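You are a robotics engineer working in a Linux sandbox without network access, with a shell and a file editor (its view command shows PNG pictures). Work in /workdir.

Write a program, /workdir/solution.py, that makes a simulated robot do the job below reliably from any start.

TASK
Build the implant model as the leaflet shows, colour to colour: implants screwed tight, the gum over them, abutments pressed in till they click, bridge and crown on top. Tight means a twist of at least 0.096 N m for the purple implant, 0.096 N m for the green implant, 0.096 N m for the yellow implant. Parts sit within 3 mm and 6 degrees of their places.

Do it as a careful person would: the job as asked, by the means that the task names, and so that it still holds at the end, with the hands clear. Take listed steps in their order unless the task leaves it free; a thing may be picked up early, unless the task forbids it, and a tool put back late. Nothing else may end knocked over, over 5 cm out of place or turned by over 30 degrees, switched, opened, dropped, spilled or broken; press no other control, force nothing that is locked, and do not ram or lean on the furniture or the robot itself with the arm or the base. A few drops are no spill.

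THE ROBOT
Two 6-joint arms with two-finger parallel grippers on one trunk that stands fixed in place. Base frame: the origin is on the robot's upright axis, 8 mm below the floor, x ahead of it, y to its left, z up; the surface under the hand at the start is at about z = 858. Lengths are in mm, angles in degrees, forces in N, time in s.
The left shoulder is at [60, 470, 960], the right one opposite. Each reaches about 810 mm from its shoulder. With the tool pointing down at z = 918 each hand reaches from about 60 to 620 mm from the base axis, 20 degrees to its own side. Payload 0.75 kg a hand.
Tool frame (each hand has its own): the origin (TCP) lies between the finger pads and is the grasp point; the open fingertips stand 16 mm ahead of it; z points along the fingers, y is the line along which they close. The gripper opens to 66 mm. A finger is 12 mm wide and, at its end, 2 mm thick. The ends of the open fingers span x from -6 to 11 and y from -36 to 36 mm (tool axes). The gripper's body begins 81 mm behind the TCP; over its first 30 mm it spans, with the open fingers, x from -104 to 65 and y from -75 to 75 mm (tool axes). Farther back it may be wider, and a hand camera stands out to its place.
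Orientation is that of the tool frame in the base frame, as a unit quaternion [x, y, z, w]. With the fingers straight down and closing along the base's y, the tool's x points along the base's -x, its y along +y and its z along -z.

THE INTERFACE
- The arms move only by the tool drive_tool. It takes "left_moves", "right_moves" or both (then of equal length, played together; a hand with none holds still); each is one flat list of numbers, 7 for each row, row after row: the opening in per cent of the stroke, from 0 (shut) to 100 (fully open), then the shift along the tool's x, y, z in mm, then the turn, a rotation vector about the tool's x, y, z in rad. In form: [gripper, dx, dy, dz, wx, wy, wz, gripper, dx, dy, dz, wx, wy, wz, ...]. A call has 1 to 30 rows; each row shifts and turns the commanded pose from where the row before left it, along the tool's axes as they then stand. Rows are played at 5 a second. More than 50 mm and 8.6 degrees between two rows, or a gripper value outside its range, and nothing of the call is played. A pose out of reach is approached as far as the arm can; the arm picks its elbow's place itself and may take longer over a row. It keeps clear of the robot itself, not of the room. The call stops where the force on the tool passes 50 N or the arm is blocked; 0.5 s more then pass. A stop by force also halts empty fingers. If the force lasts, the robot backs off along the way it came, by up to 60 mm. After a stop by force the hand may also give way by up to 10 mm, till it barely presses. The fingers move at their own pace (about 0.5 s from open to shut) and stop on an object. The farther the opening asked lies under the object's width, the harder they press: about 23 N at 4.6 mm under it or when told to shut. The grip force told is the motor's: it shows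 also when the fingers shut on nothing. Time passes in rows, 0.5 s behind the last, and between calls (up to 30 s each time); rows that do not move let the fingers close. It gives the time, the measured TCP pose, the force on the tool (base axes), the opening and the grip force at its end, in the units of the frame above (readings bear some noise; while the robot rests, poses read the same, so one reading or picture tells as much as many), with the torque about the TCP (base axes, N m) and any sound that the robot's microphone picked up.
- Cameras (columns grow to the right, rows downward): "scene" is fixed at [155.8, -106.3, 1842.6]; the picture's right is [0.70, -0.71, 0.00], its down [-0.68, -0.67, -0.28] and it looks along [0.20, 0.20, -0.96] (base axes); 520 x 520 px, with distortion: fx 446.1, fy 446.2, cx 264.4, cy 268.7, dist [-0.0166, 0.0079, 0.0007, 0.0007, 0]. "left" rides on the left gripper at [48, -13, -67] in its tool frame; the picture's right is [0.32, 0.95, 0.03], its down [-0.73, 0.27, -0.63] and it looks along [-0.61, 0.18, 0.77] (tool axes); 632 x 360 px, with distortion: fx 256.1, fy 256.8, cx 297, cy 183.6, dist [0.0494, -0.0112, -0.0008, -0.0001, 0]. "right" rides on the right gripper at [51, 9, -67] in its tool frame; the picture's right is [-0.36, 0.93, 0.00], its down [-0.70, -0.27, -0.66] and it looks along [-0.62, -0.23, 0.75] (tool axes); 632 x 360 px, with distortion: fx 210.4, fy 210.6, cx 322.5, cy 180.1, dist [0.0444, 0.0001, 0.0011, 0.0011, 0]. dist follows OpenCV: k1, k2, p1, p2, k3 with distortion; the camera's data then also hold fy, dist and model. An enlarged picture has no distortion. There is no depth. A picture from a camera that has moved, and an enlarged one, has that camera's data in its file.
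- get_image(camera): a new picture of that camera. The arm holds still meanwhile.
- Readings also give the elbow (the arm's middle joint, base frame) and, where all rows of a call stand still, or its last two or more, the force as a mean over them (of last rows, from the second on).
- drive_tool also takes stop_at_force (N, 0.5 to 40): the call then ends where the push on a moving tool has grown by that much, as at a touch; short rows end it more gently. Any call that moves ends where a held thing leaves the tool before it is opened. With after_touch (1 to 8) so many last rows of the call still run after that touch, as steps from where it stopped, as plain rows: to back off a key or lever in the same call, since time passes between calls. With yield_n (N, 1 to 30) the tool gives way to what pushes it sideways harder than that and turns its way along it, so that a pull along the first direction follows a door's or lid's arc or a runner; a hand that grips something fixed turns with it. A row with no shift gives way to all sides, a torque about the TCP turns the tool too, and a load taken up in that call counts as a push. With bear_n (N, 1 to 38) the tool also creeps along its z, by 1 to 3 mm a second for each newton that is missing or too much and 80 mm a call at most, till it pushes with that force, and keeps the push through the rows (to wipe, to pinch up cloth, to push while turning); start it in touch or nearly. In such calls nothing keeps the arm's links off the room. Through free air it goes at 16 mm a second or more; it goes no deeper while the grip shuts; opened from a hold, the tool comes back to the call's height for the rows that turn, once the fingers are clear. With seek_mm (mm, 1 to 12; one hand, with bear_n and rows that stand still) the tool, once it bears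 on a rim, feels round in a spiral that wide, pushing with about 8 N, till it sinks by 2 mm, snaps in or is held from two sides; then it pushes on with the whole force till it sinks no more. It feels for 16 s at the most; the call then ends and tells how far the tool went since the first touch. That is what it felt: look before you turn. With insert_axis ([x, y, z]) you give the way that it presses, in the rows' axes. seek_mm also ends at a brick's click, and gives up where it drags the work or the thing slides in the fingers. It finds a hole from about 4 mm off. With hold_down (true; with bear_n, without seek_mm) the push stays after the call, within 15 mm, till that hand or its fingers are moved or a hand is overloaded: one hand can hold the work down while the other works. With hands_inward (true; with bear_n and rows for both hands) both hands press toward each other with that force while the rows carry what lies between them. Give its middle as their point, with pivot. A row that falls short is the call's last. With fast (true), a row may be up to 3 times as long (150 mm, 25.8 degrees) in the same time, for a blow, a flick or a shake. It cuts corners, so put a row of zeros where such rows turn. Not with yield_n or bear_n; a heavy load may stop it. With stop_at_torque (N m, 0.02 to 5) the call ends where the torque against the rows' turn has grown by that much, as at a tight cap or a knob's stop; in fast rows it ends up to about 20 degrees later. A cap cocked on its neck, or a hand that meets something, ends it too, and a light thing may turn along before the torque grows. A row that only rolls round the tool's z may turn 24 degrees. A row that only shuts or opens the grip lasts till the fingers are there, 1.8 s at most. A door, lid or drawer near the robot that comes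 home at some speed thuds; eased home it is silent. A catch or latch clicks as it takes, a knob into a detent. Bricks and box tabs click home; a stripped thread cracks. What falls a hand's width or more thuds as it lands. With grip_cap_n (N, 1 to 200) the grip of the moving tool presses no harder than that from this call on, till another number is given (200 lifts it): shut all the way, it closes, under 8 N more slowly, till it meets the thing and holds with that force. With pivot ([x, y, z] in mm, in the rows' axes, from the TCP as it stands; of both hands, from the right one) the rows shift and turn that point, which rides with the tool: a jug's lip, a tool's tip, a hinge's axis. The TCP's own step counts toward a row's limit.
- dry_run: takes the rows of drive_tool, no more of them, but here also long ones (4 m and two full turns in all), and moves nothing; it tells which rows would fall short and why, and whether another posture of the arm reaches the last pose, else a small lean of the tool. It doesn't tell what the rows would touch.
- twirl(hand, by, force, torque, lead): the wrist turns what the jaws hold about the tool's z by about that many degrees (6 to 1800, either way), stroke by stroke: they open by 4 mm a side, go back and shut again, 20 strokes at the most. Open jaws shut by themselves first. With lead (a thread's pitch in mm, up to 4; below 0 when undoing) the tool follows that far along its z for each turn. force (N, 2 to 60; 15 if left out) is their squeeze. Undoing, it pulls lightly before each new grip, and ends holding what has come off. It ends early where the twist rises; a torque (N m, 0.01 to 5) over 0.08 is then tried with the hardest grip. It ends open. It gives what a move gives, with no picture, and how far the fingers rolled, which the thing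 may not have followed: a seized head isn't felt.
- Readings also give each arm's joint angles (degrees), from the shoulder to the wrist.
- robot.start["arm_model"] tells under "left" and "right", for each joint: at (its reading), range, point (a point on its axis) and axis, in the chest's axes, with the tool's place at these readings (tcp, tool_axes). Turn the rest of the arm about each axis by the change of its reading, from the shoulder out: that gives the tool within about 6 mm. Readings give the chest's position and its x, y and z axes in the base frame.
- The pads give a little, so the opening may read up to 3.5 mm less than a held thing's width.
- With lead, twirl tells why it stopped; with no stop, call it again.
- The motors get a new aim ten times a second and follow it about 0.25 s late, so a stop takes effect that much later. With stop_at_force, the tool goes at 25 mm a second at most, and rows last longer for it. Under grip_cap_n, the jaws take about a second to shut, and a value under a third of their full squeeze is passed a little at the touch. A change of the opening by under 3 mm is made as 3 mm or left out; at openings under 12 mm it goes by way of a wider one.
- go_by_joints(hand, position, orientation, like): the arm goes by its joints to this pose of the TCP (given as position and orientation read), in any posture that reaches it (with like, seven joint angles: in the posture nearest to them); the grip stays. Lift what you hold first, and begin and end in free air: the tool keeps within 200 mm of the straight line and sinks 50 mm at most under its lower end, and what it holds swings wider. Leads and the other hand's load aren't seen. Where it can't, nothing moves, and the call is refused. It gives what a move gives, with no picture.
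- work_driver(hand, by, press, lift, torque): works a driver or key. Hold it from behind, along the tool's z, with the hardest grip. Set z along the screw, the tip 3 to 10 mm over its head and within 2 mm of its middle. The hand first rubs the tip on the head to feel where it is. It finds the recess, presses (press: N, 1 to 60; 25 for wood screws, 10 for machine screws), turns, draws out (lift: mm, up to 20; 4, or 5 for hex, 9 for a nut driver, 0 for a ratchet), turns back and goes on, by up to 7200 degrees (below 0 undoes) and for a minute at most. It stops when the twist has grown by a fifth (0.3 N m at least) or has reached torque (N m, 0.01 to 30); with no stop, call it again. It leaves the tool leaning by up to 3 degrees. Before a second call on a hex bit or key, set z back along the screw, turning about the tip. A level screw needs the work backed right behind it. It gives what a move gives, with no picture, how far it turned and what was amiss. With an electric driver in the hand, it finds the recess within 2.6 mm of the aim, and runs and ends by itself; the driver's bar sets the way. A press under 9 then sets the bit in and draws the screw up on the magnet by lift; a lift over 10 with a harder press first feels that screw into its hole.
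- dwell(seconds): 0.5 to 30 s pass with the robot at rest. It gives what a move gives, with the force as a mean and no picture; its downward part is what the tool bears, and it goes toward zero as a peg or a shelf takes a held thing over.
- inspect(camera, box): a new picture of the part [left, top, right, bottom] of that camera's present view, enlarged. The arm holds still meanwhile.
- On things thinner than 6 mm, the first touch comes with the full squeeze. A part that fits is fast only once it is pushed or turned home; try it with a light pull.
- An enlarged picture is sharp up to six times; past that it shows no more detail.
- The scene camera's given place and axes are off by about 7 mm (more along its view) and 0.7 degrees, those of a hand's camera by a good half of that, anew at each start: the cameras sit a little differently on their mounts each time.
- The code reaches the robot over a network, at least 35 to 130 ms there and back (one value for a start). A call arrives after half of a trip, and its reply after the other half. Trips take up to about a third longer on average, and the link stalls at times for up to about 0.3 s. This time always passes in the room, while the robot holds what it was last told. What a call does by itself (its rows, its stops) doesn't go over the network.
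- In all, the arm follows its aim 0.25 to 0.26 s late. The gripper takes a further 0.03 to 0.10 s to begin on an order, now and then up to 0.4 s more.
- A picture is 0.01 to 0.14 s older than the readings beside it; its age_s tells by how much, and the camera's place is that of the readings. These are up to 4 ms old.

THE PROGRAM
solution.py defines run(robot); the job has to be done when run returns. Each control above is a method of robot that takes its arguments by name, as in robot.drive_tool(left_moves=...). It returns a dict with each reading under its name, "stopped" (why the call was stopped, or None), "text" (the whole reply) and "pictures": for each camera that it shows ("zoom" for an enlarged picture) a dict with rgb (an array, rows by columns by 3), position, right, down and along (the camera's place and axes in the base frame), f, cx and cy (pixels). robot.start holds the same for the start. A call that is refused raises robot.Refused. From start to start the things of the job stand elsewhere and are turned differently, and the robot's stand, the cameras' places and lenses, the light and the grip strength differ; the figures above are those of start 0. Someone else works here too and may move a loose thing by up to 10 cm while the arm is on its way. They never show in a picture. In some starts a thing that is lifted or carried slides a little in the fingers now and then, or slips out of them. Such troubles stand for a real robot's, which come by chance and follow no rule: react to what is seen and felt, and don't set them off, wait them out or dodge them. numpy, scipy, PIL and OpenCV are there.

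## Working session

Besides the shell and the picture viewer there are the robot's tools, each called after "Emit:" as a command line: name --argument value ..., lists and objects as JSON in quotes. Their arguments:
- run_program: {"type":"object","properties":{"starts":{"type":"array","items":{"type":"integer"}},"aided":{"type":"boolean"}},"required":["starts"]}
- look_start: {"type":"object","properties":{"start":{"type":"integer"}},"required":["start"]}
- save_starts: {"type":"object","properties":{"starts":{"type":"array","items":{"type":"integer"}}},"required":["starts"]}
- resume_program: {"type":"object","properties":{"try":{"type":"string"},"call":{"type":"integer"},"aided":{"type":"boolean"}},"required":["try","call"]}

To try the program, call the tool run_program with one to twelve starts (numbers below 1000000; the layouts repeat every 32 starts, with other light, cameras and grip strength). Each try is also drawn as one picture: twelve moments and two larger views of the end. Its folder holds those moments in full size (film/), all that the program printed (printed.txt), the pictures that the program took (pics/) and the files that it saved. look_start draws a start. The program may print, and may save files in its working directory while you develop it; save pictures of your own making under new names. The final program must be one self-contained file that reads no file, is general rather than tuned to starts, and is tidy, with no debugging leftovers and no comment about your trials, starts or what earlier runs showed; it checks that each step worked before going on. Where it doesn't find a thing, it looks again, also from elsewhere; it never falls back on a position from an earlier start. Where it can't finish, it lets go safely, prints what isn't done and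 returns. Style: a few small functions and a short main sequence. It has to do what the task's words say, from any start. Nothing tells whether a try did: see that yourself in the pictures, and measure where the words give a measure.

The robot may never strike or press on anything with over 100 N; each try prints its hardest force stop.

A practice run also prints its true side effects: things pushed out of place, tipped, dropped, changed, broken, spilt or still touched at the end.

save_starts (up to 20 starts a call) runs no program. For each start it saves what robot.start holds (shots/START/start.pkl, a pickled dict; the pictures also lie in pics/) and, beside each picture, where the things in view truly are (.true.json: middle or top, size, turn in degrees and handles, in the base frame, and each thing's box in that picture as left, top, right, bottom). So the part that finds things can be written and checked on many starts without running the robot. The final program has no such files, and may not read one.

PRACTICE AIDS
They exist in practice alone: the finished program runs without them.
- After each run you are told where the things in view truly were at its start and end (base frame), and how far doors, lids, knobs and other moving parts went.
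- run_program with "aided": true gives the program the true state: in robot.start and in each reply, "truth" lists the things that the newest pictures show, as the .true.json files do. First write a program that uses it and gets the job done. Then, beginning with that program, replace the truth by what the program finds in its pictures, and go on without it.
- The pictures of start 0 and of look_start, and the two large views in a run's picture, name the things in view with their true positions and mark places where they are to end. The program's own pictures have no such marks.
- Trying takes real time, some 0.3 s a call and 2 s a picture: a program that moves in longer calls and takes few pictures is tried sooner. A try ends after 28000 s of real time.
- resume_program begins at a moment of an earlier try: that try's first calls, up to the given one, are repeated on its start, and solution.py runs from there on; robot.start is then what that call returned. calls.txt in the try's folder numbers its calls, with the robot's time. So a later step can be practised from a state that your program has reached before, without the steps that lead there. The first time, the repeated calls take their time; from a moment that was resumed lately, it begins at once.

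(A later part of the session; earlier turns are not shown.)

```bash
cd /workdir && cat src/10* src/20* src/30* 2>/dev/null
```

```text
"""Builds the dental implant model: implants, gum, abutments, bridge and crown."""
import collections
import contextlib
import functools
import itertools

import cv2
import numpy as np
from scipy.optimize import least_squares
from scipy.spatial import ConvexHull
from scipy.spatial.transform import Rotation

# ---------------------------------------------------------------- geometry

X, Y, Z = np.eye(3)
inv = np.linalg.inv
norm = np.linalg.norm


def unit(v):
    return v / max(norm(v), 1e-9)


def turn(axis, degrees=1.0):
    return Rotation.from_rotvec(np.multiply.outer(np.radians(degrees), axis)).as_matrix()


def pose(rotation=np.eye(3), position=(0, 0, 0)):
    out = np.zeros(np.shape(rotation)[:-2] + (4, 4))
    out[..., :3, :3], out[..., :3, 3], out[..., 3, 3] = rotation, position, 1
    return out


def apply(frame, points):
    return np.asarray(points) @ frame[:3, :3].T + frame[:3, 3]


def shifted(frame, by):
    return pose(position=by) @ frame


def gap(a, b):
    """Shift (mm) and rotation vector (degrees) that lead from pose a to pose b."""
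    spin = Rotation.from_matrix(b[:3, :3] @ a[:3, :3].T).as_rotvec(degrees=True)
    return np.r_[b[:3, 3] - a[:3, 3], spin]


def apart(a, b):
    """How unlike poses are: millimetres and degrees count about the same."""
    return norm((a - b)[..., :3, :] * [40, 40, 40, 1], axis=(-2, -1))


def moved(frame, step):
    return pose(turn(step[3:]) @ frame[:3, :3], frame[:3, 3] + step[:3])


def angle(a, b):
    return np.degrees(np.arccos(np.clip(unit(a) @ unit(b), -1, 1)))


def heading(v):
    return np.degrees(np.arctan2(v[1], v[0]))


def swing(a, b):
    """The smallest rotation that takes direction a to direction b."""
    axis = np.cross(a, b)
    return turn(unit(axis) if norm(axis) > 1e-9 else unit(np.cross(a, [.6, .8, 0])), angle(a, b))


# ---------------------------------------------------------------- shapes

AMPLE = 25.0


class Piece:
    """A convex solid, or a level patch (sign -1: a hole), of one colour."""

    def __init__(self, corners, colour=None, sign=1):
        self.corners, self.colour, self.sign = np.asarray(corners, float), colour, sign
        self.solid = np.ptp(self.corners[:, 2]) > 1e-6
        self.half = np.ptp(self.corners, axis=0) / 2
        self.middle = self.corners.min(0) + self.half
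        self.radius = norm(self.corners - self.middle, axis=1).max()
        if self.solid:
            self.planes = np.unique(ConvexHull(self.corners).equations.round(4), axis=0)

    def faces(self, eye):
        return self.solid or unit(eye - self.middle)[2] > .12

    def room(self, points, radii):
        """The gaps between balls and the solid; wide ones are given roughly."""
        gaps = norm(np.maximum(abs(points - self.middle) - self.half, 0), axis=1) - radii
        near = np.flatnonzero(gaps < AMPLE)
        for some in np.array_split(near, len(near) // 4000 + 1):
            exact = (points[some] @ self.planes[:, :3].T + self.planes[:, 3]).max(axis=1)
            gaps[some] = np.where(exact > 0, np.maximum(exact - radii[some], gaps[some]), exact - radii[some])
        return gaps

    def crossed(self, eye, points, beyond):
        """Whether the sight lines from the eye, up to `beyond` mm past the points, go through the solid."""
        out = np.zeros(len(points), bool)
        length = norm(points - eye, axis=1)
        rays = (points - eye) / length[:, None]
        near = norm(self.middle - eye) ** 2 - (rays @ (self.middle - eye)) ** 2 < self.radius ** 2
        if self.solid and near.any():
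            rate = rays[near] @ self.planes[:, :3].T + 1e-12
            at = -(self.planes[:, :3] @ eye + self.planes[:, 3]) / rate
            enter, leave = np.where(rate < 0, at, 0).max(1), np.where(rate > 0, at, 1e6).min(1)
            out[near] = (0 < enter) & (enter < np.minimum(leave, (length + beyond)[near]))
        return out


class Shape:
    def __init__(self, model, scale=1.0):
        self.pieces = pieces = [Piece(np.multiply(corners, scale), *rest) for corners, *rest in model]
        self.corners = np.vstack([p.corners for p in pieces])
        self.index = np.split(np.arange(len(self.corners)), np.cumsum([len(p.corners) for p in pieces])[:-1])
        self.half = np.ptp(self.corners, axis=0) / 2
        self.middle = self.corners.min(0) + self.half
        self.radius = norm(self.corners - self.middle, axis=1).max()

    def between(self, pairs):
        a, b = self.corners[pairs[:, 0].astype(int)], self.corners[pairs[:, 1].astype(int)]
        return a + (b - a) * pairs[:, 2:3]

    def room(self, place, points, radii):
        points, gaps = apply(inv(place), points), np.full(len(points), AMPLE)
        near = (abs(points - self.middle) - self.half).max(1) - radii < AMPLE
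        if near.any():
            gaps[near] = np.min([p.room(points[near], radii[near]) for p in self.pieces if p.solid], axis=0)
        return np.minimum(gaps, AMPLE)


def lathe(profile, x=0.0, y=0.0, sides=40):
    a = np.linspace(0, 2 * np.pi, sides, endpoint=False)
    return np.vstack([np.c_[x + r * np.cos(a), y + r * np.sin(a), np.full(sides, z)] for r, z in profile])


def block(half_x, half_y, low, high, bevel=0.0):
    half = np.array([half_x, half_y, (high - low) / 2])
    signs = np.array(list(itertools.product((-1, 1), repeat=3)))
    ways = [unit(np.array(v, float)) for v in itertools.product((0, 1), repeat=3) if any(v)] if bevel else [Z]
    return np.vstack([signs * (half - bevel + bevel * way) for way in ways]) + Z * (low + high) / 2


# ---------------------------------------------------------------- pictures

LOOKS_LIKE = {("ivory", "bone"): 1, ("yellow", "wood"): .6}


class View:
    """An undistorted picture with the pose of its camera."""

    def __init__(self, picture, camera, white):
        self.camera, self.eye = camera, camera[:3, 3]
        self.f, self.centre = picture["f"], np.array([picture["cx"], picture["cy"]])
        self.rgb = picture["rgb"].astype(np.float32) / np.float32(white)
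        self.size = np.array(self.rgb.shape[1::-1])
        self.maps, self.rests, self.blockers = {}, {}, []

    def behind(self, blockers):
        """Tells the view which other shapes stand where."""
        self.blockers, self.rests = blockers, {}
        return self

    def local(self, points):
        return (np.asarray(points) - self.eye) @ self.camera[:3, :3]

    def project(self, points):
        p = self.local(points)
        return self.centre + self.f * p[..., :2] / np.maximum(p[..., 2:], 5)

    def ray(self, pixel):
        return self.camera[:3, :3] @ np.r_[(pixel - self.centre) / self.f, 1]

    def on_level(self, pixel, z):
        ray = self.ray(pixel)
        return self.eye + ray * (z - self.eye[2]) / min(ray[2], -1e-3)

    def holds(self, pixels, margin=0):
        return np.all((pixels >= margin) & (pixels < self.size - 1 - margin), axis=-1)

    def map(self, colour):
        if colour not in self.maps:
            self.maps[colour] = colour_map(self.rgb, colour)
        return self.maps[colour]

    def paint(self, canvas, points, value, scale=1.0, shift=0):
        if self.local(points)[:, 2].min() > 12:
            pixels = np.clip(self.project(points) * scale + shift, -4e3, 4e3)
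            cv2.fillConvexPoly(canvas, cv2.convexHull(np.int32(pixels.round())), value)

    def unexplained(self, colour):
        """The colour map without what the other known things account for."""
        if colour not in self.rests:
            known = np.zeros(self.size[::-1], np.float32)
            pieces = [(1 if p.colour in (colour, "paper") else LOOKS_LIKE.get((colour, p.colour), 0), p, place)
                      for shape, place in self.blockers for p in shape.pieces if p.sign > 0]
            for likeness, piece, place in sorted(pieces, key=lambda p: p[0]):
                if likeness:
                    self.paint(known, apply(place, piece.corners), likeness)
            self.rests[colour] = self.map(colour) * (self.map(colour) > cv2.dilate(known, np.ones((5, 5))))
        return self.rests[colour]


class Camera:
    """The scene camera, or the one that rides on an arm."""

    def __init__(self, robot, name, arm=None):
        self.robot, self.name, self.arm = robot, name, arm
        self.whole = picture = robot.start["pictures"][name]
        axes = Rotation.from_matrix(np.transpose([picture[k] for k in ("right", "down", "along")])).as_matrix()
        self.mount = inv(self.carrier()) @ pose(axes, picture["position"])
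        self.whites = []

    def carrier(self):
        return self.arm.tool if self.arm else np.eye(4)

    def look(self, points=None, margin=0.0, balance=False):
        """An enlarged picture of these points; with `balance`, it also serves to learn the colour cast."""
        whole = View(self.whole, self.carrier() @ self.mount, 1)
        middle, half = whole.size / 2, whole.size / 2
        if points is not None:
            pixels = np.clip(whole.project(points), 0, whole.size)
            extra = 2 * margin * whole.f / max(whole.local(points)[:, 2].mean(), 40)
            half = half * np.clip(max((np.ptp(pixels, axis=0) + extra) / whole.size), 1 / 6, 1)
            middle = np.clip((pixels.min(0) + pixels.max(0)) / 2, half, whole.size - half)
        box = [int(round(v)) for v in (*(middle - half), *(middle + half))]
        picture = self.robot.inspect(camera=self.name, box=box)["pictures"]["zoom"]
        if balance or not self.whites:
            self.whites.append(colour_cast(picture["rgb"]))
        return View(picture, whole.camera, np.median(self.whites, axis=0))


def colour_cast(rgb):
    """The hue of the bright, nearly grey pixels, which are mostly the table."""
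    rgb = rgb[::3, ::3].reshape(-1, 3) + 1.0
    grey = (rgb.min(1) > .45 * np.percentile(rgb[:, 1], 90)) & (np.ptp(rgb, axis=1) < .2 * rgb.max(1))
    rgb = np.vstack([rgb[grey & (rgb.max(1) < 250)], np.ones(3)])
    return np.median(rgb / rgb.mean(1, keepdims=True), axis=0)


def colour_map(rgb, colour):
    """How much each pixel is of that colour, from 0 to 1."""
    r, g, b = cv2.split(cv2.GaussianBlur(rgb, (0, 0), 1.2 if colour in ("ivory", "paper") else .8))
    warm, red = (np.minimum(r, g) - b) / (g + 15), (r - g) / (r + 15)
    light = np.maximum(np.maximum(r, g), b) / np.percentile(g[::4, ::4], 85)

    def band(v, a, b, c=8, d=9):
        return np.clip(np.minimum((v - a) / (b - a), (d - v) / (d - c)), 0, 1)

    if colour == "green":
        return band((g - np.maximum(r, b)) / (g + 15), .03, .4)
    if colour == "purple":
        return band((b - g) / (b + 15), .1, .55)
    if colour == "yellow":
        return band(warm - .6 * np.maximum(red - .22, 0) + 2 * np.clip(.1 - red, 0, .1) * (g > 200), .25, .7)
    if colour in ("pink", "lit pink"):
        out = band((r - np.maximum(g, b)) / (r + 15) - np.maximum(warm, 0), .04, .24)
        if colour == "lit pink" and out.max() > .5:
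            out *= np.minimum(g / np.percentile(g[out > .5], 75), 1.2) ** 2
    elif colour == "dark":
        out = band(-light, -.7, -.3) * band(-abs(warm) - abs(red), -.6, -.35)
    elif colour == "wood":
        out = band(warm, .06, .18, .52, .66) * band(red, .08, .145)
    elif colour == "bone":
        out = band(warm, .04, .16, .4, .55) * band(red, -.1, -.02, .15, .22)
    elif colour == "ivory":
        glare = .1 * band(light, 1.08, 1.14) * (g > 235)
        out = band(np.maximum(warm + red / 2, glare), .015, .1, .2, .27) * band(red, -.12, -.06, .11, .2)
        out *= band(light, .22, .4)
    else:
        out = band(warm + red / 2, .005, .055, .2, .27) * band(light, .25, .5)
    return cv2.morphologyEx(out, cv2.MORPH_OPEN, np.ones((3, 3), np.uint8))


def sample(image, pixels):
    pixels = pixels.astype(np.float32)
    return cv2.remap(image, pixels[..., 0], pixels[..., 1], cv2.INTER_LINEAR, borderMode=cv2.BORDER_REPLICATE)


def outline(shape, place, view):
    """Points on the visible colour edges of a shape: corner pairs, weights, picture normals and pieces.

    Also how many there would be without the other things."""
    corners = apply(place, shape.corners)
    pixels, depth = view.project(corners), view.local(corners)[:, 2]
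    eye = apply(inv(place), view.eye)
    found = [np.zeros((0, 6))]
    for k, piece in enumerate(shape.pieces):
        index = shape.index[k][depth[shape.index[k]] > 12]
        if piece.colour is None or len(index) < len(piece.corners) or not piece.faces(eye):
            continue
        a = index[cv2.convexHull(pixels[index].astype(np.float32), returnPoints=False)[:, 0]]
        b = np.roll(a, -1)
        side = pixels[b] - pixels[a]
        length = norm(side, axis=1) + 1e-9
        ends = np.cumsum(length)
        along = np.arange(1, ends[-1], np.clip(ends[-1] / 60, 3, 12))
        i = np.searchsorted(ends, along)
        normal = piece.sign * side[i, ::-1] * [1, -1] / length[i, None]
        found.append(np.c_[a[i], b[i], 1 - (ends[i] - along) / length[i], normal, np.full(len(i), k)])
    found = np.vstack(found)
    found = found[view.holds(view.project(apply(place, shape.between(found))), 4)]
    points, owner = shape.between(found), found[:, 5].astype(int)
    hidden = np.zeros(len(found), bool)
    colours = np.array([p.colour if p.solid else "" for p in shape.pieces])[owner]
    for k, piece in enumerate(shape.pieces):
        hidden |= piece.crossed(eye, points, np.where(colours == piece.colour, 1e3, -1.0)) & (owner != k)
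    whole = np.sum(~hidden)
    for other, at in view.blockers:
        into = inv(at) @ place
        start, ends = apply(into, eye), apply(into, points)
        sight = unit(apply(into, shape.middle) - start)
        if norm(np.cross(other.middle - start, sight)) < other.radius + shape.radius:
            for piece in other.pieces:
                hidden |= piece.crossed(start, ends, np.where(colours == piece.colour, 1e3, -1.0))
    return found[~hidden], whole


def find_edges(shape, place, view, reach):
    """For each outline point: where the picture has that edge, within `reach` pixels, and how clear it is."""
    found = outline(shape, place, view)[0]
    pixels, normal = view.project(apply(place, shape.between(found))), found[:, 3:5]
    if not len(found):
        return found, pixels, np.zeros(0)
    steps = np.arange(-int(reach) - 3, int(reach) + 4)
    lines = pixels[:, None] + steps[:, None] * normal[:, None]
    colours = np.array([p.colour for p in shape.pieces])[found[:, 5].astype(int)]
    profile = np.zeros(lines.shape[:2])
    for colour in set(colours):
        profile[colours == colour] = sample(view.map(colour), lines[colours == colour])
    drop = sum(profile[:, 3 - k:len(steps) - 3 - k] - profile[:, 3 + k:len(steps) - 3 + k] for k in (1, 2, 3)) / 3
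    best = np.argmax(drop * (1 - .4 * (steps[3:-3] / reach) ** 2), axis=1)
    clear = np.clip((drop[np.arange(len(best)), best] - .08) / .15, 0, 1)
    pixels = pixels + steps[3:-3][best, None] * normal
    fine = np.arange(-3, 3.1, .5)
    rgb = sample(view.rgb, pixels[:, None] + fine[:, None] * normal[:, None])
    contrast = rgb[:, -2:].mean(1) - rgb[:, :2].mean(1)
    slope = np.maximum(np.einsum("ijk,ik->ij", np.diff(rgb, axis=1), contrast), 0) ** 2 + 1e-6
    return found, pixels + (slope @ (fine[1:] - .25) / slope.sum(1))[:, None] * normal, clear


def fit(shape, start, view, slack, reach, axes=np.eye(3)):
    """Moves a shape until its outline lies on the edges in the view, which are sought within `reach` mm.

    slack: how far (mm, degrees) its middle is expected to be off on each of the axes. Returns its pose and
    the share of the outline that was matched."""
    middle, loose = pose(position=shape.middle), np.kron(np.eye(2), axes) / slack
    place, stiff = start, loose @ loose.T
    for stage in (1, 1, .5, .25, .12, 0):
        zoom = view.f / max(norm(apply(place, shape.middle) - view.eye), 30)
        pixels = np.clip(stage * reach * zoom, 3, 60)
        found, seen, clear = find_edges(shape, place, view, pixels)
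        points, normal = shape.between(found), found[:, 3:5]
        for _ in range(3):
            world = apply(place, points)
            p = view.local(world)
            miss = np.sum(normal * (seen - view.project(world)), axis=1)
            slope = np.c_[normal, -np.sum(normal * p[:, :2], axis=1) / p[:, 2]] * view.f / p[:, 2:]
            slope = slope @ view.camera[:3, :3].T
            slope = np.c_[slope, np.radians(np.cross(world - apply(place, shape.middle), slope))]
            weight = clear / (4 + .2 * zoom ** 2) / (1 + (2.5 * miss / pixels) ** 2) ** 2
            step = np.linalg.solve(stiff + slope.T @ (slope * weight[:, None]),
                                   stiff @ gap(place @ middle, start @ middle) + slope.T @ (miss * weight))
            place = moved(place @ middle, step) @ inv(middle)
    leeway, enough = {"ivory": (.5, 25), "bone": (.15, 90)}.get(shape.pieces[0].colour, (.15, 25))
    matched = clear / (1 + (miss / (1 + leeway * zoom)) ** 4)
    return place, matched.sum() / max(len(matched), enough)


def overlay(shape, place, view, reach):
    """Slides a shape across the view, by up to `reach` mm, to where its colours match best; and how well."""
    middle = apply(place, shape.middle)
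    depth = max(view.local(middle)[2], 30)
    step = max(view.f / depth * shape.radius / 30, 1)
    margin = int(reach * view.f / depth / step) + 1
    size = np.maximum(view.size / step, 2).astype(int)
    pieces = [p for p in shape.pieces if p.colour and p.sign > 0]
    match = 0
    for colour in {p.colour for p in pieces}:
        mask = np.zeros(size[::-1] + 2 * margin, np.float32)
        for piece in pieces:
            if piece.colour == colour:
                view.paint(mask, apply(place, piece.corners), 1, size / view.size, margin)
        mask -= cv2.GaussianBlur(mask, (0, 0), 5)
        seen = cv2.resize(view.unexplained(colour), size, interpolation=cv2.INTER_AREA)
        match = match + cv2.matchTemplate(mask, seen, cv2.TM_CCORR) / (abs(mask).sum() / 2 + 1)
    _, best, _, corner = cv2.minMaxLoc(match)
    slide = (margin - np.array(corner)) * view.size / size
    return shifted(place, view.on_level(view.project(middle) + slide, middle[2]) - middle), best


def blobs(view, colour, level, areas):
    """Middle and heading, on a level, of each patch of that colour with an area (mm^2) in the range."""
    count, labels, stats, centres = cv2.connectedComponentsWithStats(np.uint8(view.unexplained(colour) > .5))
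    for k in range(1, count):
        middle = view.on_level(centres[k], level)
        if areas[0] < stats[k, 4] * (view.local(middle)[2] / view.f) ** 2 < areas[1] and stats[k, 4] > 9:
            way = np.linalg.eigh(np.cov(np.nonzero(labels == k)[::-1]))[1][:, 1]
            yield middle, heading(view.on_level(centres[k] + way, level) - middle)
```

```bash
cd /workdir && cat src/40* src/50*
```

```text
# ---------------------------------------------------------------- the things (mm at full size; the size is measured)

COLOURS = ("yellow", "purple", "green")
HOLE_X = {"yellow": -63, "purple": -21, "green": 63}
JAW_TOP, HEAD_HEIGHT, SHANK_LENGTH, PIN_LENGTH, PITCH, THREAD = 57, 14, 30, 9, 4, 10.5
# Levels above the jaw's top at which a part's foot meets its place, and to which it then sinks.
ENTRY = {"implant": 0, "gum": HEAD_HEIGHT, "abutment": HEAD_HEIGHT, "bridge": 35, "crown": 35}
SEATED = {"implant": THREAD - SHANK_LENGTH, "gum": 0, "abutment": HEAD_HEIGHT - PIN_LENGTH, "bridge": 17, "crown": 17}


def jaw_model():
    yield block(86, 23.8, 12, JAW_TOP, 5), "bone"
    yield block(105, 50, 0, 17, 2.1), "dark"
    for colour, bore in zip(COLOURS, (8.8, 9.95, 10.95)):
        yield lathe([(14.4, JAW_TOP)], HOLE_X[colour]), colour
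        yield lathe([(bore, JAW_TOP)], HOLE_X[colour]), colour, -1
        yield lathe([(7.07, 17.1)], HOLE_X[colour], -37), colour


def implant_model(colour, threaded):
    ridge = 7 + COLOURS.index(colour)
    root = ridge - (1.3 if threaded else .5)
    yield lathe([(12, 30), (12, 43), (11, 44)]), colour
    yield lathe([(ridge - 3.3, 0), (root, 2.4 if threaded else 3.4), (root, 31)], sides=24), colour
    for z in range(4, 30, 4) if threaded else ():
        yield lathe([(root, z - 2), (ridge, z), (root, z + 2)], sides=24), colour


def abutment_model(colour):
    pin = 4.4 + .75 * COLOURS.index(colour)
    yield lathe([(pin - 1.2, 0), (pin, 1.2), (pin, 10)]), colour
    yield lathe([(11, 9), (11, 12)]), colour
    yield lathe([(7, 11), (7, 28), (5, 30)]), colour


def gum_model():
    yield block(86, 24, 0, 15, 4.3), "pink"
    for x in HOLE_X.values():
        yield lathe([(13, 15)], x), "lit pink", -1


def tooth(rings, squareness, cusps, x=0):
    """Two halves with the groove between them. Each ring: height, half length, half width and waviness."""
    for side in (0, 180):
        a = np.radians(np.linspace(-99, 99, 23) + side + 90 * (cusps == 2))
        r = (abs(np.cos(a)) ** squareness + abs(np.sin(a)) ** squareness) ** (-1 / squareness)
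        yield np.vstack([np.c_[x + half_x * r * np.cos(a), half_y * r * np.sin(a), z - wave * np.cos(cusps * a)]
                         for z, half_x, half_y, wave in rings]), "ivory"


def crown_model():
    yield from tooth([(0, 12.5, 13.1, 0), (5, 16.1, 18.4, 0), (12, 17.5, 18.4, 0), (19, 18.3, 18.1, 0),
                      (25.5, 18.2, 17.2, 1.1), (30.3, 16.5, 14.9, 2.8)], 2.6, 2)


def bridge_model():
    for x in (-42, 0, 42):
        yield from tooth([(0, 17, 16.6, 0), (5, 19.1, 18.9, 0), (12, 20.3, 18.9, 0), (19, 21.3, 18.5, 0),
                          (24.5, 20.4, 17.3, 1.5), (28.1, 16.7, 14.6, 4.6)], 3.2, 4, x)


def leaflet_model():
    yield [(x, y + d, z) for x in (-203, 203) for y, z in ((-93, 1), (51, 256)) for d in (0, .5)], "paper"
    yield [(x, y, z) for x in (-200, 200) for y, z in ((-88, 0), (53, 250), (94, 0))], None


def lamp_model():
    yield lathe([(35.5, 0), (35.5, 6), (16, 16)], sides=24), "dark"
    yield lathe([(14, 10), (14, 60), (19, 75), (14, 100)], sides=12), "dark"
    yield np.vstack([lathe([(24, 60)], sides=12), lathe([(50, 500)], 30, sides=12)]), None


def fence_model():
    """What may stand round the jaw, in its frame, as long as nothing else has been looked at."""
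    yield block(900, 300, 0, 60) + 170 * Y, None
    yield [(x, y, z) for x in (-900, 900) for y, z in ((105, 0), (250, 260), (600, 0))], None
    yield block(900, 200, 0, 600) + 390 * Y, None


class Thing:
    """attitudes, odd: the rotations in which it mostly rests, and those in which it may also be found."""

    def __init__(self, name, colour, attitudes, *models, odd=()):
        self.name, self.kind, self.colour, self.attitudes, self.odd = name, name.split()[-1], colour, attitudes, odd
        self.round = self.kind in ("implant", "abutment")
        self.models, self.place, self.level = [list(m) for m in models], None, None
        self.favourite, self.missed = np.eye(4), []
        self.resize(.96)

    def resize(self, scale):
        self.scale, self.shapes = scale, [Shape(model, scale) for model in self.models]
        self.shape = self.shapes[0]

    def corners(self):
        return apply(self.place, self.shape.corners)

    def middle(self):
        return apply(self.place, self.shape.middle)

    def lowest(self, place):
        return apply(place, self.shape.corners)[:, 2].min()

    def resting(self, rotation, over, level):
        """Its pose with that rotation, its middle over a point and its lowest point on a level."""
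        spot = np.asarray(over[:2]) - (rotation @ self.shape.middle)[:2]
        return pose(rotation, [*spot, level - (self.shape.corners @ rotation[2]).min()])

    def fit(self, start, view, slack, reach, axes=np.eye(3)):
        place, score = fit(self.shape, start, view, slack, reach, axes)
        return fit(self.shapes[1], place, view, slack, 1.2, axes) if self.shapes[1:] else (place, score)


def attitudes(tilt, step, span=360):
    return [turn(Z, yaw) @ turn(Y, tilt) for yaw in range(0, span, step)]


def make_things():
    ends = attitudes(0, 360) + attitudes(180, 360) + attitudes(45, 45) + attitudes(140, 45)
    sides = [yaw @ turn(X, roll) for yaw in attitudes(0, 15) for roll in (90, 120, 180)]
    things = [Thing("jaw", "bone", attitudes(0, 180), jaw_model()),
              Thing("leaflet", "paper", [], leaflet_model()),
              Thing("gum", "pink", attitudes(0, 180), gum_model()),
              Thing("bridge", "ivory", attitudes(0, 15, 180), bridge_model(), odd=sides),
              Thing("crown", "ivory", attitudes(0, 30, 180), crown_model(), odd=sides + attitudes(90, 30))]
    for name, height in (("tall stand", 36), ("low stand", 20)):
        things.append(Thing(name, "wood", [np.eye(3), turn(X, 90)], [(block(84, 24, 0, height, 2), "wood")]))
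    things += [Thing(f"{which} lamp", "dark", [np.eye(3)], lamp_model()) for which in ("left", "right")]
    for k, colour in enumerate(COLOURS):
        models = implant_model(colour, False), implant_model(colour, True)
        things.append(Thing(f"{colour} implant", colour, attitudes(79 + 2 * k, 20), *models, odd=ends))
        things.append(Thing(f"{colour} abutment", colour, attitudes(103, 20), abutment_model(colour), odd=ends))
    return {thing.name: thing for thing in things}


# ---------------------------------------------------------------- the arms

ELBOW, FOREARM, HAND = np.array([59.55, 0, 300]), 300, 199.7
LINKS = [(0 * X, Z), (0 * X, Y), (ELBOW, Y), (0 * X, X), (FOREARM * X, Y), (HAND * X, X)]
LOWEST, HIGHEST = np.array([-130, -70, 31, -166, 14, -168]), np.array([130, 66, 161, 166, 119, 168])
LEEWAY, SWEEP = np.array([1, 1, 2, 1, 1, 1]), np.array([3, 2, 2, 1, 1.5, .4])
STIFFNESS = np.array([43, 265, 227, 78, 37, 10.4]) * 1000 * np.radians(1) ** 2
MOST_SLACK = np.array([.2, .8, .7, .6, .6, .3])
WIDEST, PADS = 66.0, np.array([3.3, 0, 10])
SOUNDS = {"snap": 1, "click": 1, "pop": -1}


def beads(start, end, count, crowding=1.0):
    """A row of balls (x, y, z, radius)."""
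    return np.add(start, np.outer(np.linspace(0, 1, count) ** crowding, np.subtract(end, start)))


FINGER = np.vstack([beads((tip, .5, 15.2, .8), (root, 12, -40, 9.5), 11, 1.5)
                    for tip, root in ((-.5, -12), (4, 0), (8.5, 13))]
                   + [beads((-14, 11, z, 12), (20, 11, z, 12), 3) for z in (-54, -68)])
BODY = np.vstack([beads((4, -62, -91, 24), (4, 62, -91, 24), 7), beads((-20, 0, -100, 24), (30, 0, -88, 22), 3),
                  beads((60, -16, -83, 20), (60, 16, -83, 20), 3), beads((-6, 0, -120, 34), (0, 0, -205, 38), 4)]
                 + [beads((-94, y, -114, 20), (-45, y, -128, 20), 3) for y in (-11, 11)])


def hand_balls(opening):
    finger = FINGER + [0, opening / 2, 0, 0]
    return np.vstack([finger, finger * [1, -1, 1, 1], BODY])


@functools.lru_cache(None)
def hand_shape(opening):
    """The fingers and the gripper's body, a little larger than they are."""
    tip = [(x, y, 16.5) for x in (-1.5, 9.7) for y in (-.7, 2)]
    waist = [(x, y, -14) for x in (-12.5, 16) for y in (1.8, 16)]
    root = [(x, y, z) for x, z in ((-26, -54), (24, -40), (24, -54)) for y in (2, 24)]
    fingers = [(np.add(corners, opening / 2 * Y) * [1, side, 1],) for side in (-1, 1)
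               for corners in (tip + waist, waist + root)]
    return Shape(fingers + [(block(20, 76, -105, -60),), (block(36, 30, -235, -100),),
                            (block(40, 23, -142, -97) - 72 * X,), (block(20, 25, -98, -76) + 50 * X,)])


def fingertips(opening):
    corners = [(x, y, 16) for x in (-.7, 8.9) for y in (-.35, 1.25)]
    corners += [(-11.2, 2.55, -14), (15, 2.55, -14), (-11.2, 8.65, -14), (15, 14.65, -14)]
    return Shape([(np.add(corners, opening / 2 * Y) * [1, side, 1], "dark") for side in (-1, 1)])


FOREARM_SHAPE = Shape([(block(180, 32, -30, 30) + 150 * X,)])
SUBSETS = np.array(list(itertools.product((0, 1), repeat=6))[1:])


class Arm:
    """joints and tool are true values: the motors' readings with the calibrated offsets."""

    def __init__(self, robot, name):
        self.robot, self.name, side = robot, name, 1 if name == "right" else -1
        self.signs, self.shoulder = np.array([side, 1, 1, side, 1, side]), np.array([60, -470 * side, 960])
        self.parked = np.array([85 * side, -12, 100, 0, 92, 0])
        self.offsets, self.slack, self.opening = np.zeros(6), np.zeros((3, 6)), WIDEST
        self.held, self.grasp, self.source, self.clicks = None, None, None, 0
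        self.note(robot.start)
        self.aim = self.joints
        self.camera = Camera(robot, name, self)

    def frames(self, joints):
        frame, out = pose(position=self.shoulder), []
        for (link, axis), degrees in zip(LINKS, np.transpose(joints - np.array([0, 0, 90, 0, 0, 0]))):
            frame = frame @ pose(turn(axis, degrees), link)
            out.append(frame)
        return out

    def tool_at(self, joints):
        return self.frames(joints)[-1] @ pose(turn(Y, 90))

    def solve(self, tool):
        """The joints for one tool pose or many; out of reach, the elbow comes out straight."""
        x, y, z = np.transpose(tool[..., :3, 3] - HAND * tool[..., :3, 2] - self.shoulder)
        upper, crook = norm(ELBOW), np.arctan2(ELBOW[0], ELBOW[2])
        bend = np.arccos(np.clip((x * x + y * y + z * z - upper ** 2 - FOREARM ** 2) / (2 * upper * FOREARM), -1, 1))
        lean = np.arctan2(np.hypot(x, y), z) - np.arctan2(FOREARM * np.sin(bend), upper + FOREARM * np.cos(bend))
        arm = np.degrees([np.arctan2(y, x), lean - crook, bend + crook])
        m = turn(Y, 90 - arm[1] - arm[2]) @ turn(Z, -arm[0]) @ tool[..., :3, :3] @ turn(Y, -90)
        wrist = np.degrees([np.arctan2(m[..., 1, 0], -m[..., 2, 0]), np.arccos(np.clip(m[..., 0, 0], -1, 1)),
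                            np.arctan2(m[..., 0, 1], m[..., 0, 2])])
        return np.transpose(np.concatenate([arm, wrist]))

    def jacobian(self, joints, point):
        """How a point that rides with the tool shifts (mm), and the tool turns, for a degree of each joint."""
        frames = self.frames(joints)
        axes = np.array([frame[:3, :3] @ axis for frame, (_, axis) in zip(frames, LINKS)])
        return np.c_[np.radians(np.cross(axes, [point - frame[:3, 3] for frame in frames])), axes].T

    def balls(self, joints, opening, load=None):
        """Balls that fill the forearm, the hand and a load (points in the tool frame), for many postures."""
        frames = self.frames(joints)
        hand = hand_balls(opening) if load is None else np.vstack([hand_balls(opening), np.c_[load, 0 * load[:, 0]]])
        forearm = beads((60, 0, 0, 36), (260, 0, 0, 36), 6)
        points = [balls[:, :3] @ frame[:, :3, :3].swapaxes(1, 2) + frame[:, None, :3, 3]
                  for balls, frame in ((hand, frames[5] @ pose(turn(Y, 90))), (forearm, frames[2]))]
        return np.concatenate(points, axis=1), np.r_[hand[:, 3], forearm[:, 3]]

    def load(self):
        return apply(self.grasp, self.held.shape.corners[::5]) if self.held else None

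    def bodies(self):
        return [(hand_shape(round(self.width)), self.tool), (FOREARM_SHAPE, self.frames(self.joints)[2])]

    def note(self, reply):
        """Takes in a reply; the joint and the pose readings are merged, as both are rounded."""
        read = np.delete(reply[f"{self.name}_joint angles"], 2) * self.signs
        told = pose(Rotation.from_quat(reply[f"{self.name}_orientation"]).as_matrix(), reply[f"{self.name}_position"])
        trust = np.repeat([.2, .4], 3)
        slopes = self.jacobian(read, told[:3, 3]) * trust[:, None]
        read += np.linalg.solve(slopes.T @ slopes + np.eye(6), slopes.T @ (gap(self.tool_at(read), told) * trust))
        self.reply, self.joints, self.width = reply, read + self.offsets, reply[f"{self.name}_gripper_width"]
        self.tool = self.tool_at(self.joints)
        if self.held:
            self.held.place = self.tool @ self.grasp
            if self.width < 4 or "left the tool" in reply["text"]:
                self.held.place, self.held = None, None

    def bears(self):
        """Whether the hand presses down on something by more than the joints' friction can account for."""
        return self.reply[f"{self.name}_contact_force"][2] > 17

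    def lag(self, joints, ways):
        """How far the aim must lie from the joints to move each one up (1) or down (-1), or to hold it (0)."""
        lean, forearm = np.radians([joints[1] + 11, joints[1] + joints[2]])
        load = 5.9 * np.sin(lean) + 3.4 * np.sin(forearm)
        sag, friction = np.array([0, -.3 - .17 * load, -.25, 0, -.05, 0]), [.14, .6 + .09 * load, .55, .22, .3, .13]
        return sag + ways * friction + self.slack[ways + 1, range(6)] - self.offsets

    def play(self, aims, **options):
        """Sends the motors through these aims, one row each; tells whether they got through."""
        for first in range(0, len(aims), 30):
            tools = self.tool_at(np.array([self.aim, *aims[first:first + 30]]))
            steps = inv(tools[:-1]) @ tools[1:]
            rows = np.c_[np.full(len(steps), 100 * self.opening / WIDEST), steps[:, :3, 3],
                         Rotation.from_matrix(steps[:, :3, :3]).as_rotvec()]
            self.note(self.robot.drive_tool(**{f"{self.name}_moves": rows.ravel().tolist()}, **options))
            self.aim = aims[first:first + 30][-1]
            self.clicks += sum(self.reply["text"].count(sound) * worth for sound, worth in SOUNDS.items())
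            if self.reply["stopped"]:
                self.jump(self.joints)
                return False
        return True

    def jump(self, joints):
        """Aims the motors at a posture outright, whatever their aim was."""
        aim, self.aim = joints + self.lag(joints, np.zeros(6, int)), self.joints - self.offsets
        tool = self.tool_at(aim)
        with contextlib.suppress(self.robot.Refused):
            self.note(self.robot.go_by_joints(hand=self.name, position=tool[:3, 3].tolist(),
                                              orientation=Rotation.from_matrix(tool[:3, :3]).as_quat().tolist(),
                                              like=np.insert(aim * self.signs, 2, 0).tolist()))
            self.aim = aim

    def ease(self):
        """Takes off the push, by aiming the motors at where they are."""
        self.play(np.linspace(self.aim, self.joints + self.lag(self.joints, np.zeros(6, int)), 7)[1:])

    def follow(self, path, pace=1.0, newtons=0):
        """Eases through these postures, the aim leading each joint by its lag, pressing down with that force."""
        path = np.array([self.joints, *np.clip(path, LOWEST - 4 * LEEWAY, HIGHEST + 4 * LEEWAY)])
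        tools = self.tool_at(fine := subdivide(path))
        turns = Rotation.from_matrix((inv(tools[:-1]) @ tools[1:])[:, :3, :3]).magnitude()
        cost = np.max([norm(np.diff(tools[:, :3, 3], axis=0), axis=1) / 50, np.degrees(turns) / 14,
                       abs(np.diff(fine, axis=0)).max(1) / 16], axis=0) / pace + 1e-6
        share = np.linspace(0, 1, int(1.5 * cost.sum()) + 4)[1:]
        at = np.interp((3 - 2 * share) * share ** 2 * cost.sum(), np.r_[0, cost.cumsum()], range(len(fine)))
        stops = np.transpose([np.interp(at, range(len(fine)), joint) for joint in fine.T])
        ways, aims, passed = np.zeros(6, int), [], path[0]
        for stop in stops:
            moves = abs(stop - passed) > .15
            ways, passed = np.where(moves, np.sign(stop - passed), ways).astype(int), np.where(moves, stop, passed)
            aims.append(stop + self.lag(stop, ways) + self.give(stop, newtons, self.tool[:3, 3]))
        return self.play(aims, fast=True)

    def rise(self, height):
        """Lifts the tool, in a straight line if that is within reach."""
        path = np.array([self.solve(shifted(self.tool, step * Z)) for step in np.linspace(0, height, 5)[1:]])
        return self.follow(path, .3) if joint_margin(path).min() > -4 else self.dip(-height, .3)

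    def nudge(self, step):
        """A small move of some joints, from which their lag is learnt."""
        ways, goal = np.sign(step).astype(int), self.joints + step
        if abs(step).max() > 2.5 or joint_margin(goal) < -4:
            self.follow([goal], .3)
            return
        aim = goal + self.lag(goal, ways)
        self.play([self.aim + (aim - self.aim) * share for share in (.6, .9, 1)])
        gone = self.joints - goal + step
        for way in (-1, 1):
            miss = aim - self.joints - self.lag(self.joints, np.full(6, way))
            stuck = (ways == way) & (gone * way < np.minimum(.3 * abs(step), .06))
            told = (ways == way) | (gone * way > .12)
            self.slack[way + 1] += np.clip(.5 * miss * told + .07 * way * stuck, -.3, .3)
        self.slack = np.clip(self.slack, -MOST_SLACK, MOST_SLACK)
        self.slack[1] = (self.slack[0] + self.slack[2]) / 2

    def settle(self, goal, tolerance, point=(0, 0, 0), tries=14):
        """Brings a point of the tool frame, and the tool's turn, within the tolerance (mm, degrees) of a pose.

        Each joint moves in small jerks, so only those are moved that are worth their jerk."""
        goal, point = goal @ pose(position=point), pose(position=point)
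        self.slack *= .8
        for k in range(tries):
            error = gap(self.tool @ point, goal) / tolerance
            if norm(error) < 1 + k / tries or self.bears():
                break
            slopes = self.jacobian(self.joints, goal[:3, 3]) / np.array(tolerance)[:, None] * SUBSETS[:, None]
            steps = np.linalg.solve(slopes.swapaxes(1, 2) @ slopes + .02 * np.eye(6), (error @ slopes)[..., None])
            rest, jerks = norm(error - (slopes @ steps)[..., 0], axis=1), .09 * norm(slopes, axis=(1, 2))
            self.nudge(steps[np.hypot(rest, jerks).argmin(), :, 0])

    def dipped(self, joints, depth):
        """The posture in which the shoulder alone has lowered the tool by that much."""
        return joints + np.eye(6)[1] * np.degrees(depth / norm((self.tool_at(joints)[:3, 3] - self.shoulder)[:2]))

    def dip(self, depth, pace=.12):
        return self.follow([self.dipped(self.joints, depth)], pace)

    def give(self, joints, newtons, point):
        """How far beyond each joint must be aimed to press down at a point with that force."""
        return -newtons * self.jacobian(joints, point)[2] / STIFFNESS if newtons else 0

    def push(self, newtons, point):
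        return self.play([self.aim + self.give(self.joints, newtons, point)] * 3)

    def grip(self, opening):
        self.opening = min(opening, WIDEST)
        return self.play([self.aim] * 2)


def subdivide(path, step=2.0):
    return np.vstack([path[:1]] + [np.linspace(a, b, int(abs(b - a).max() / step) + 2)[1:]
                                   for a, b in zip(path[:-1], path[1:])])


def joint_margin(joints):
    return np.min(np.minimum(joints - LOWEST, HIGHEST - joints) / LEEWAY, axis=-1)
```

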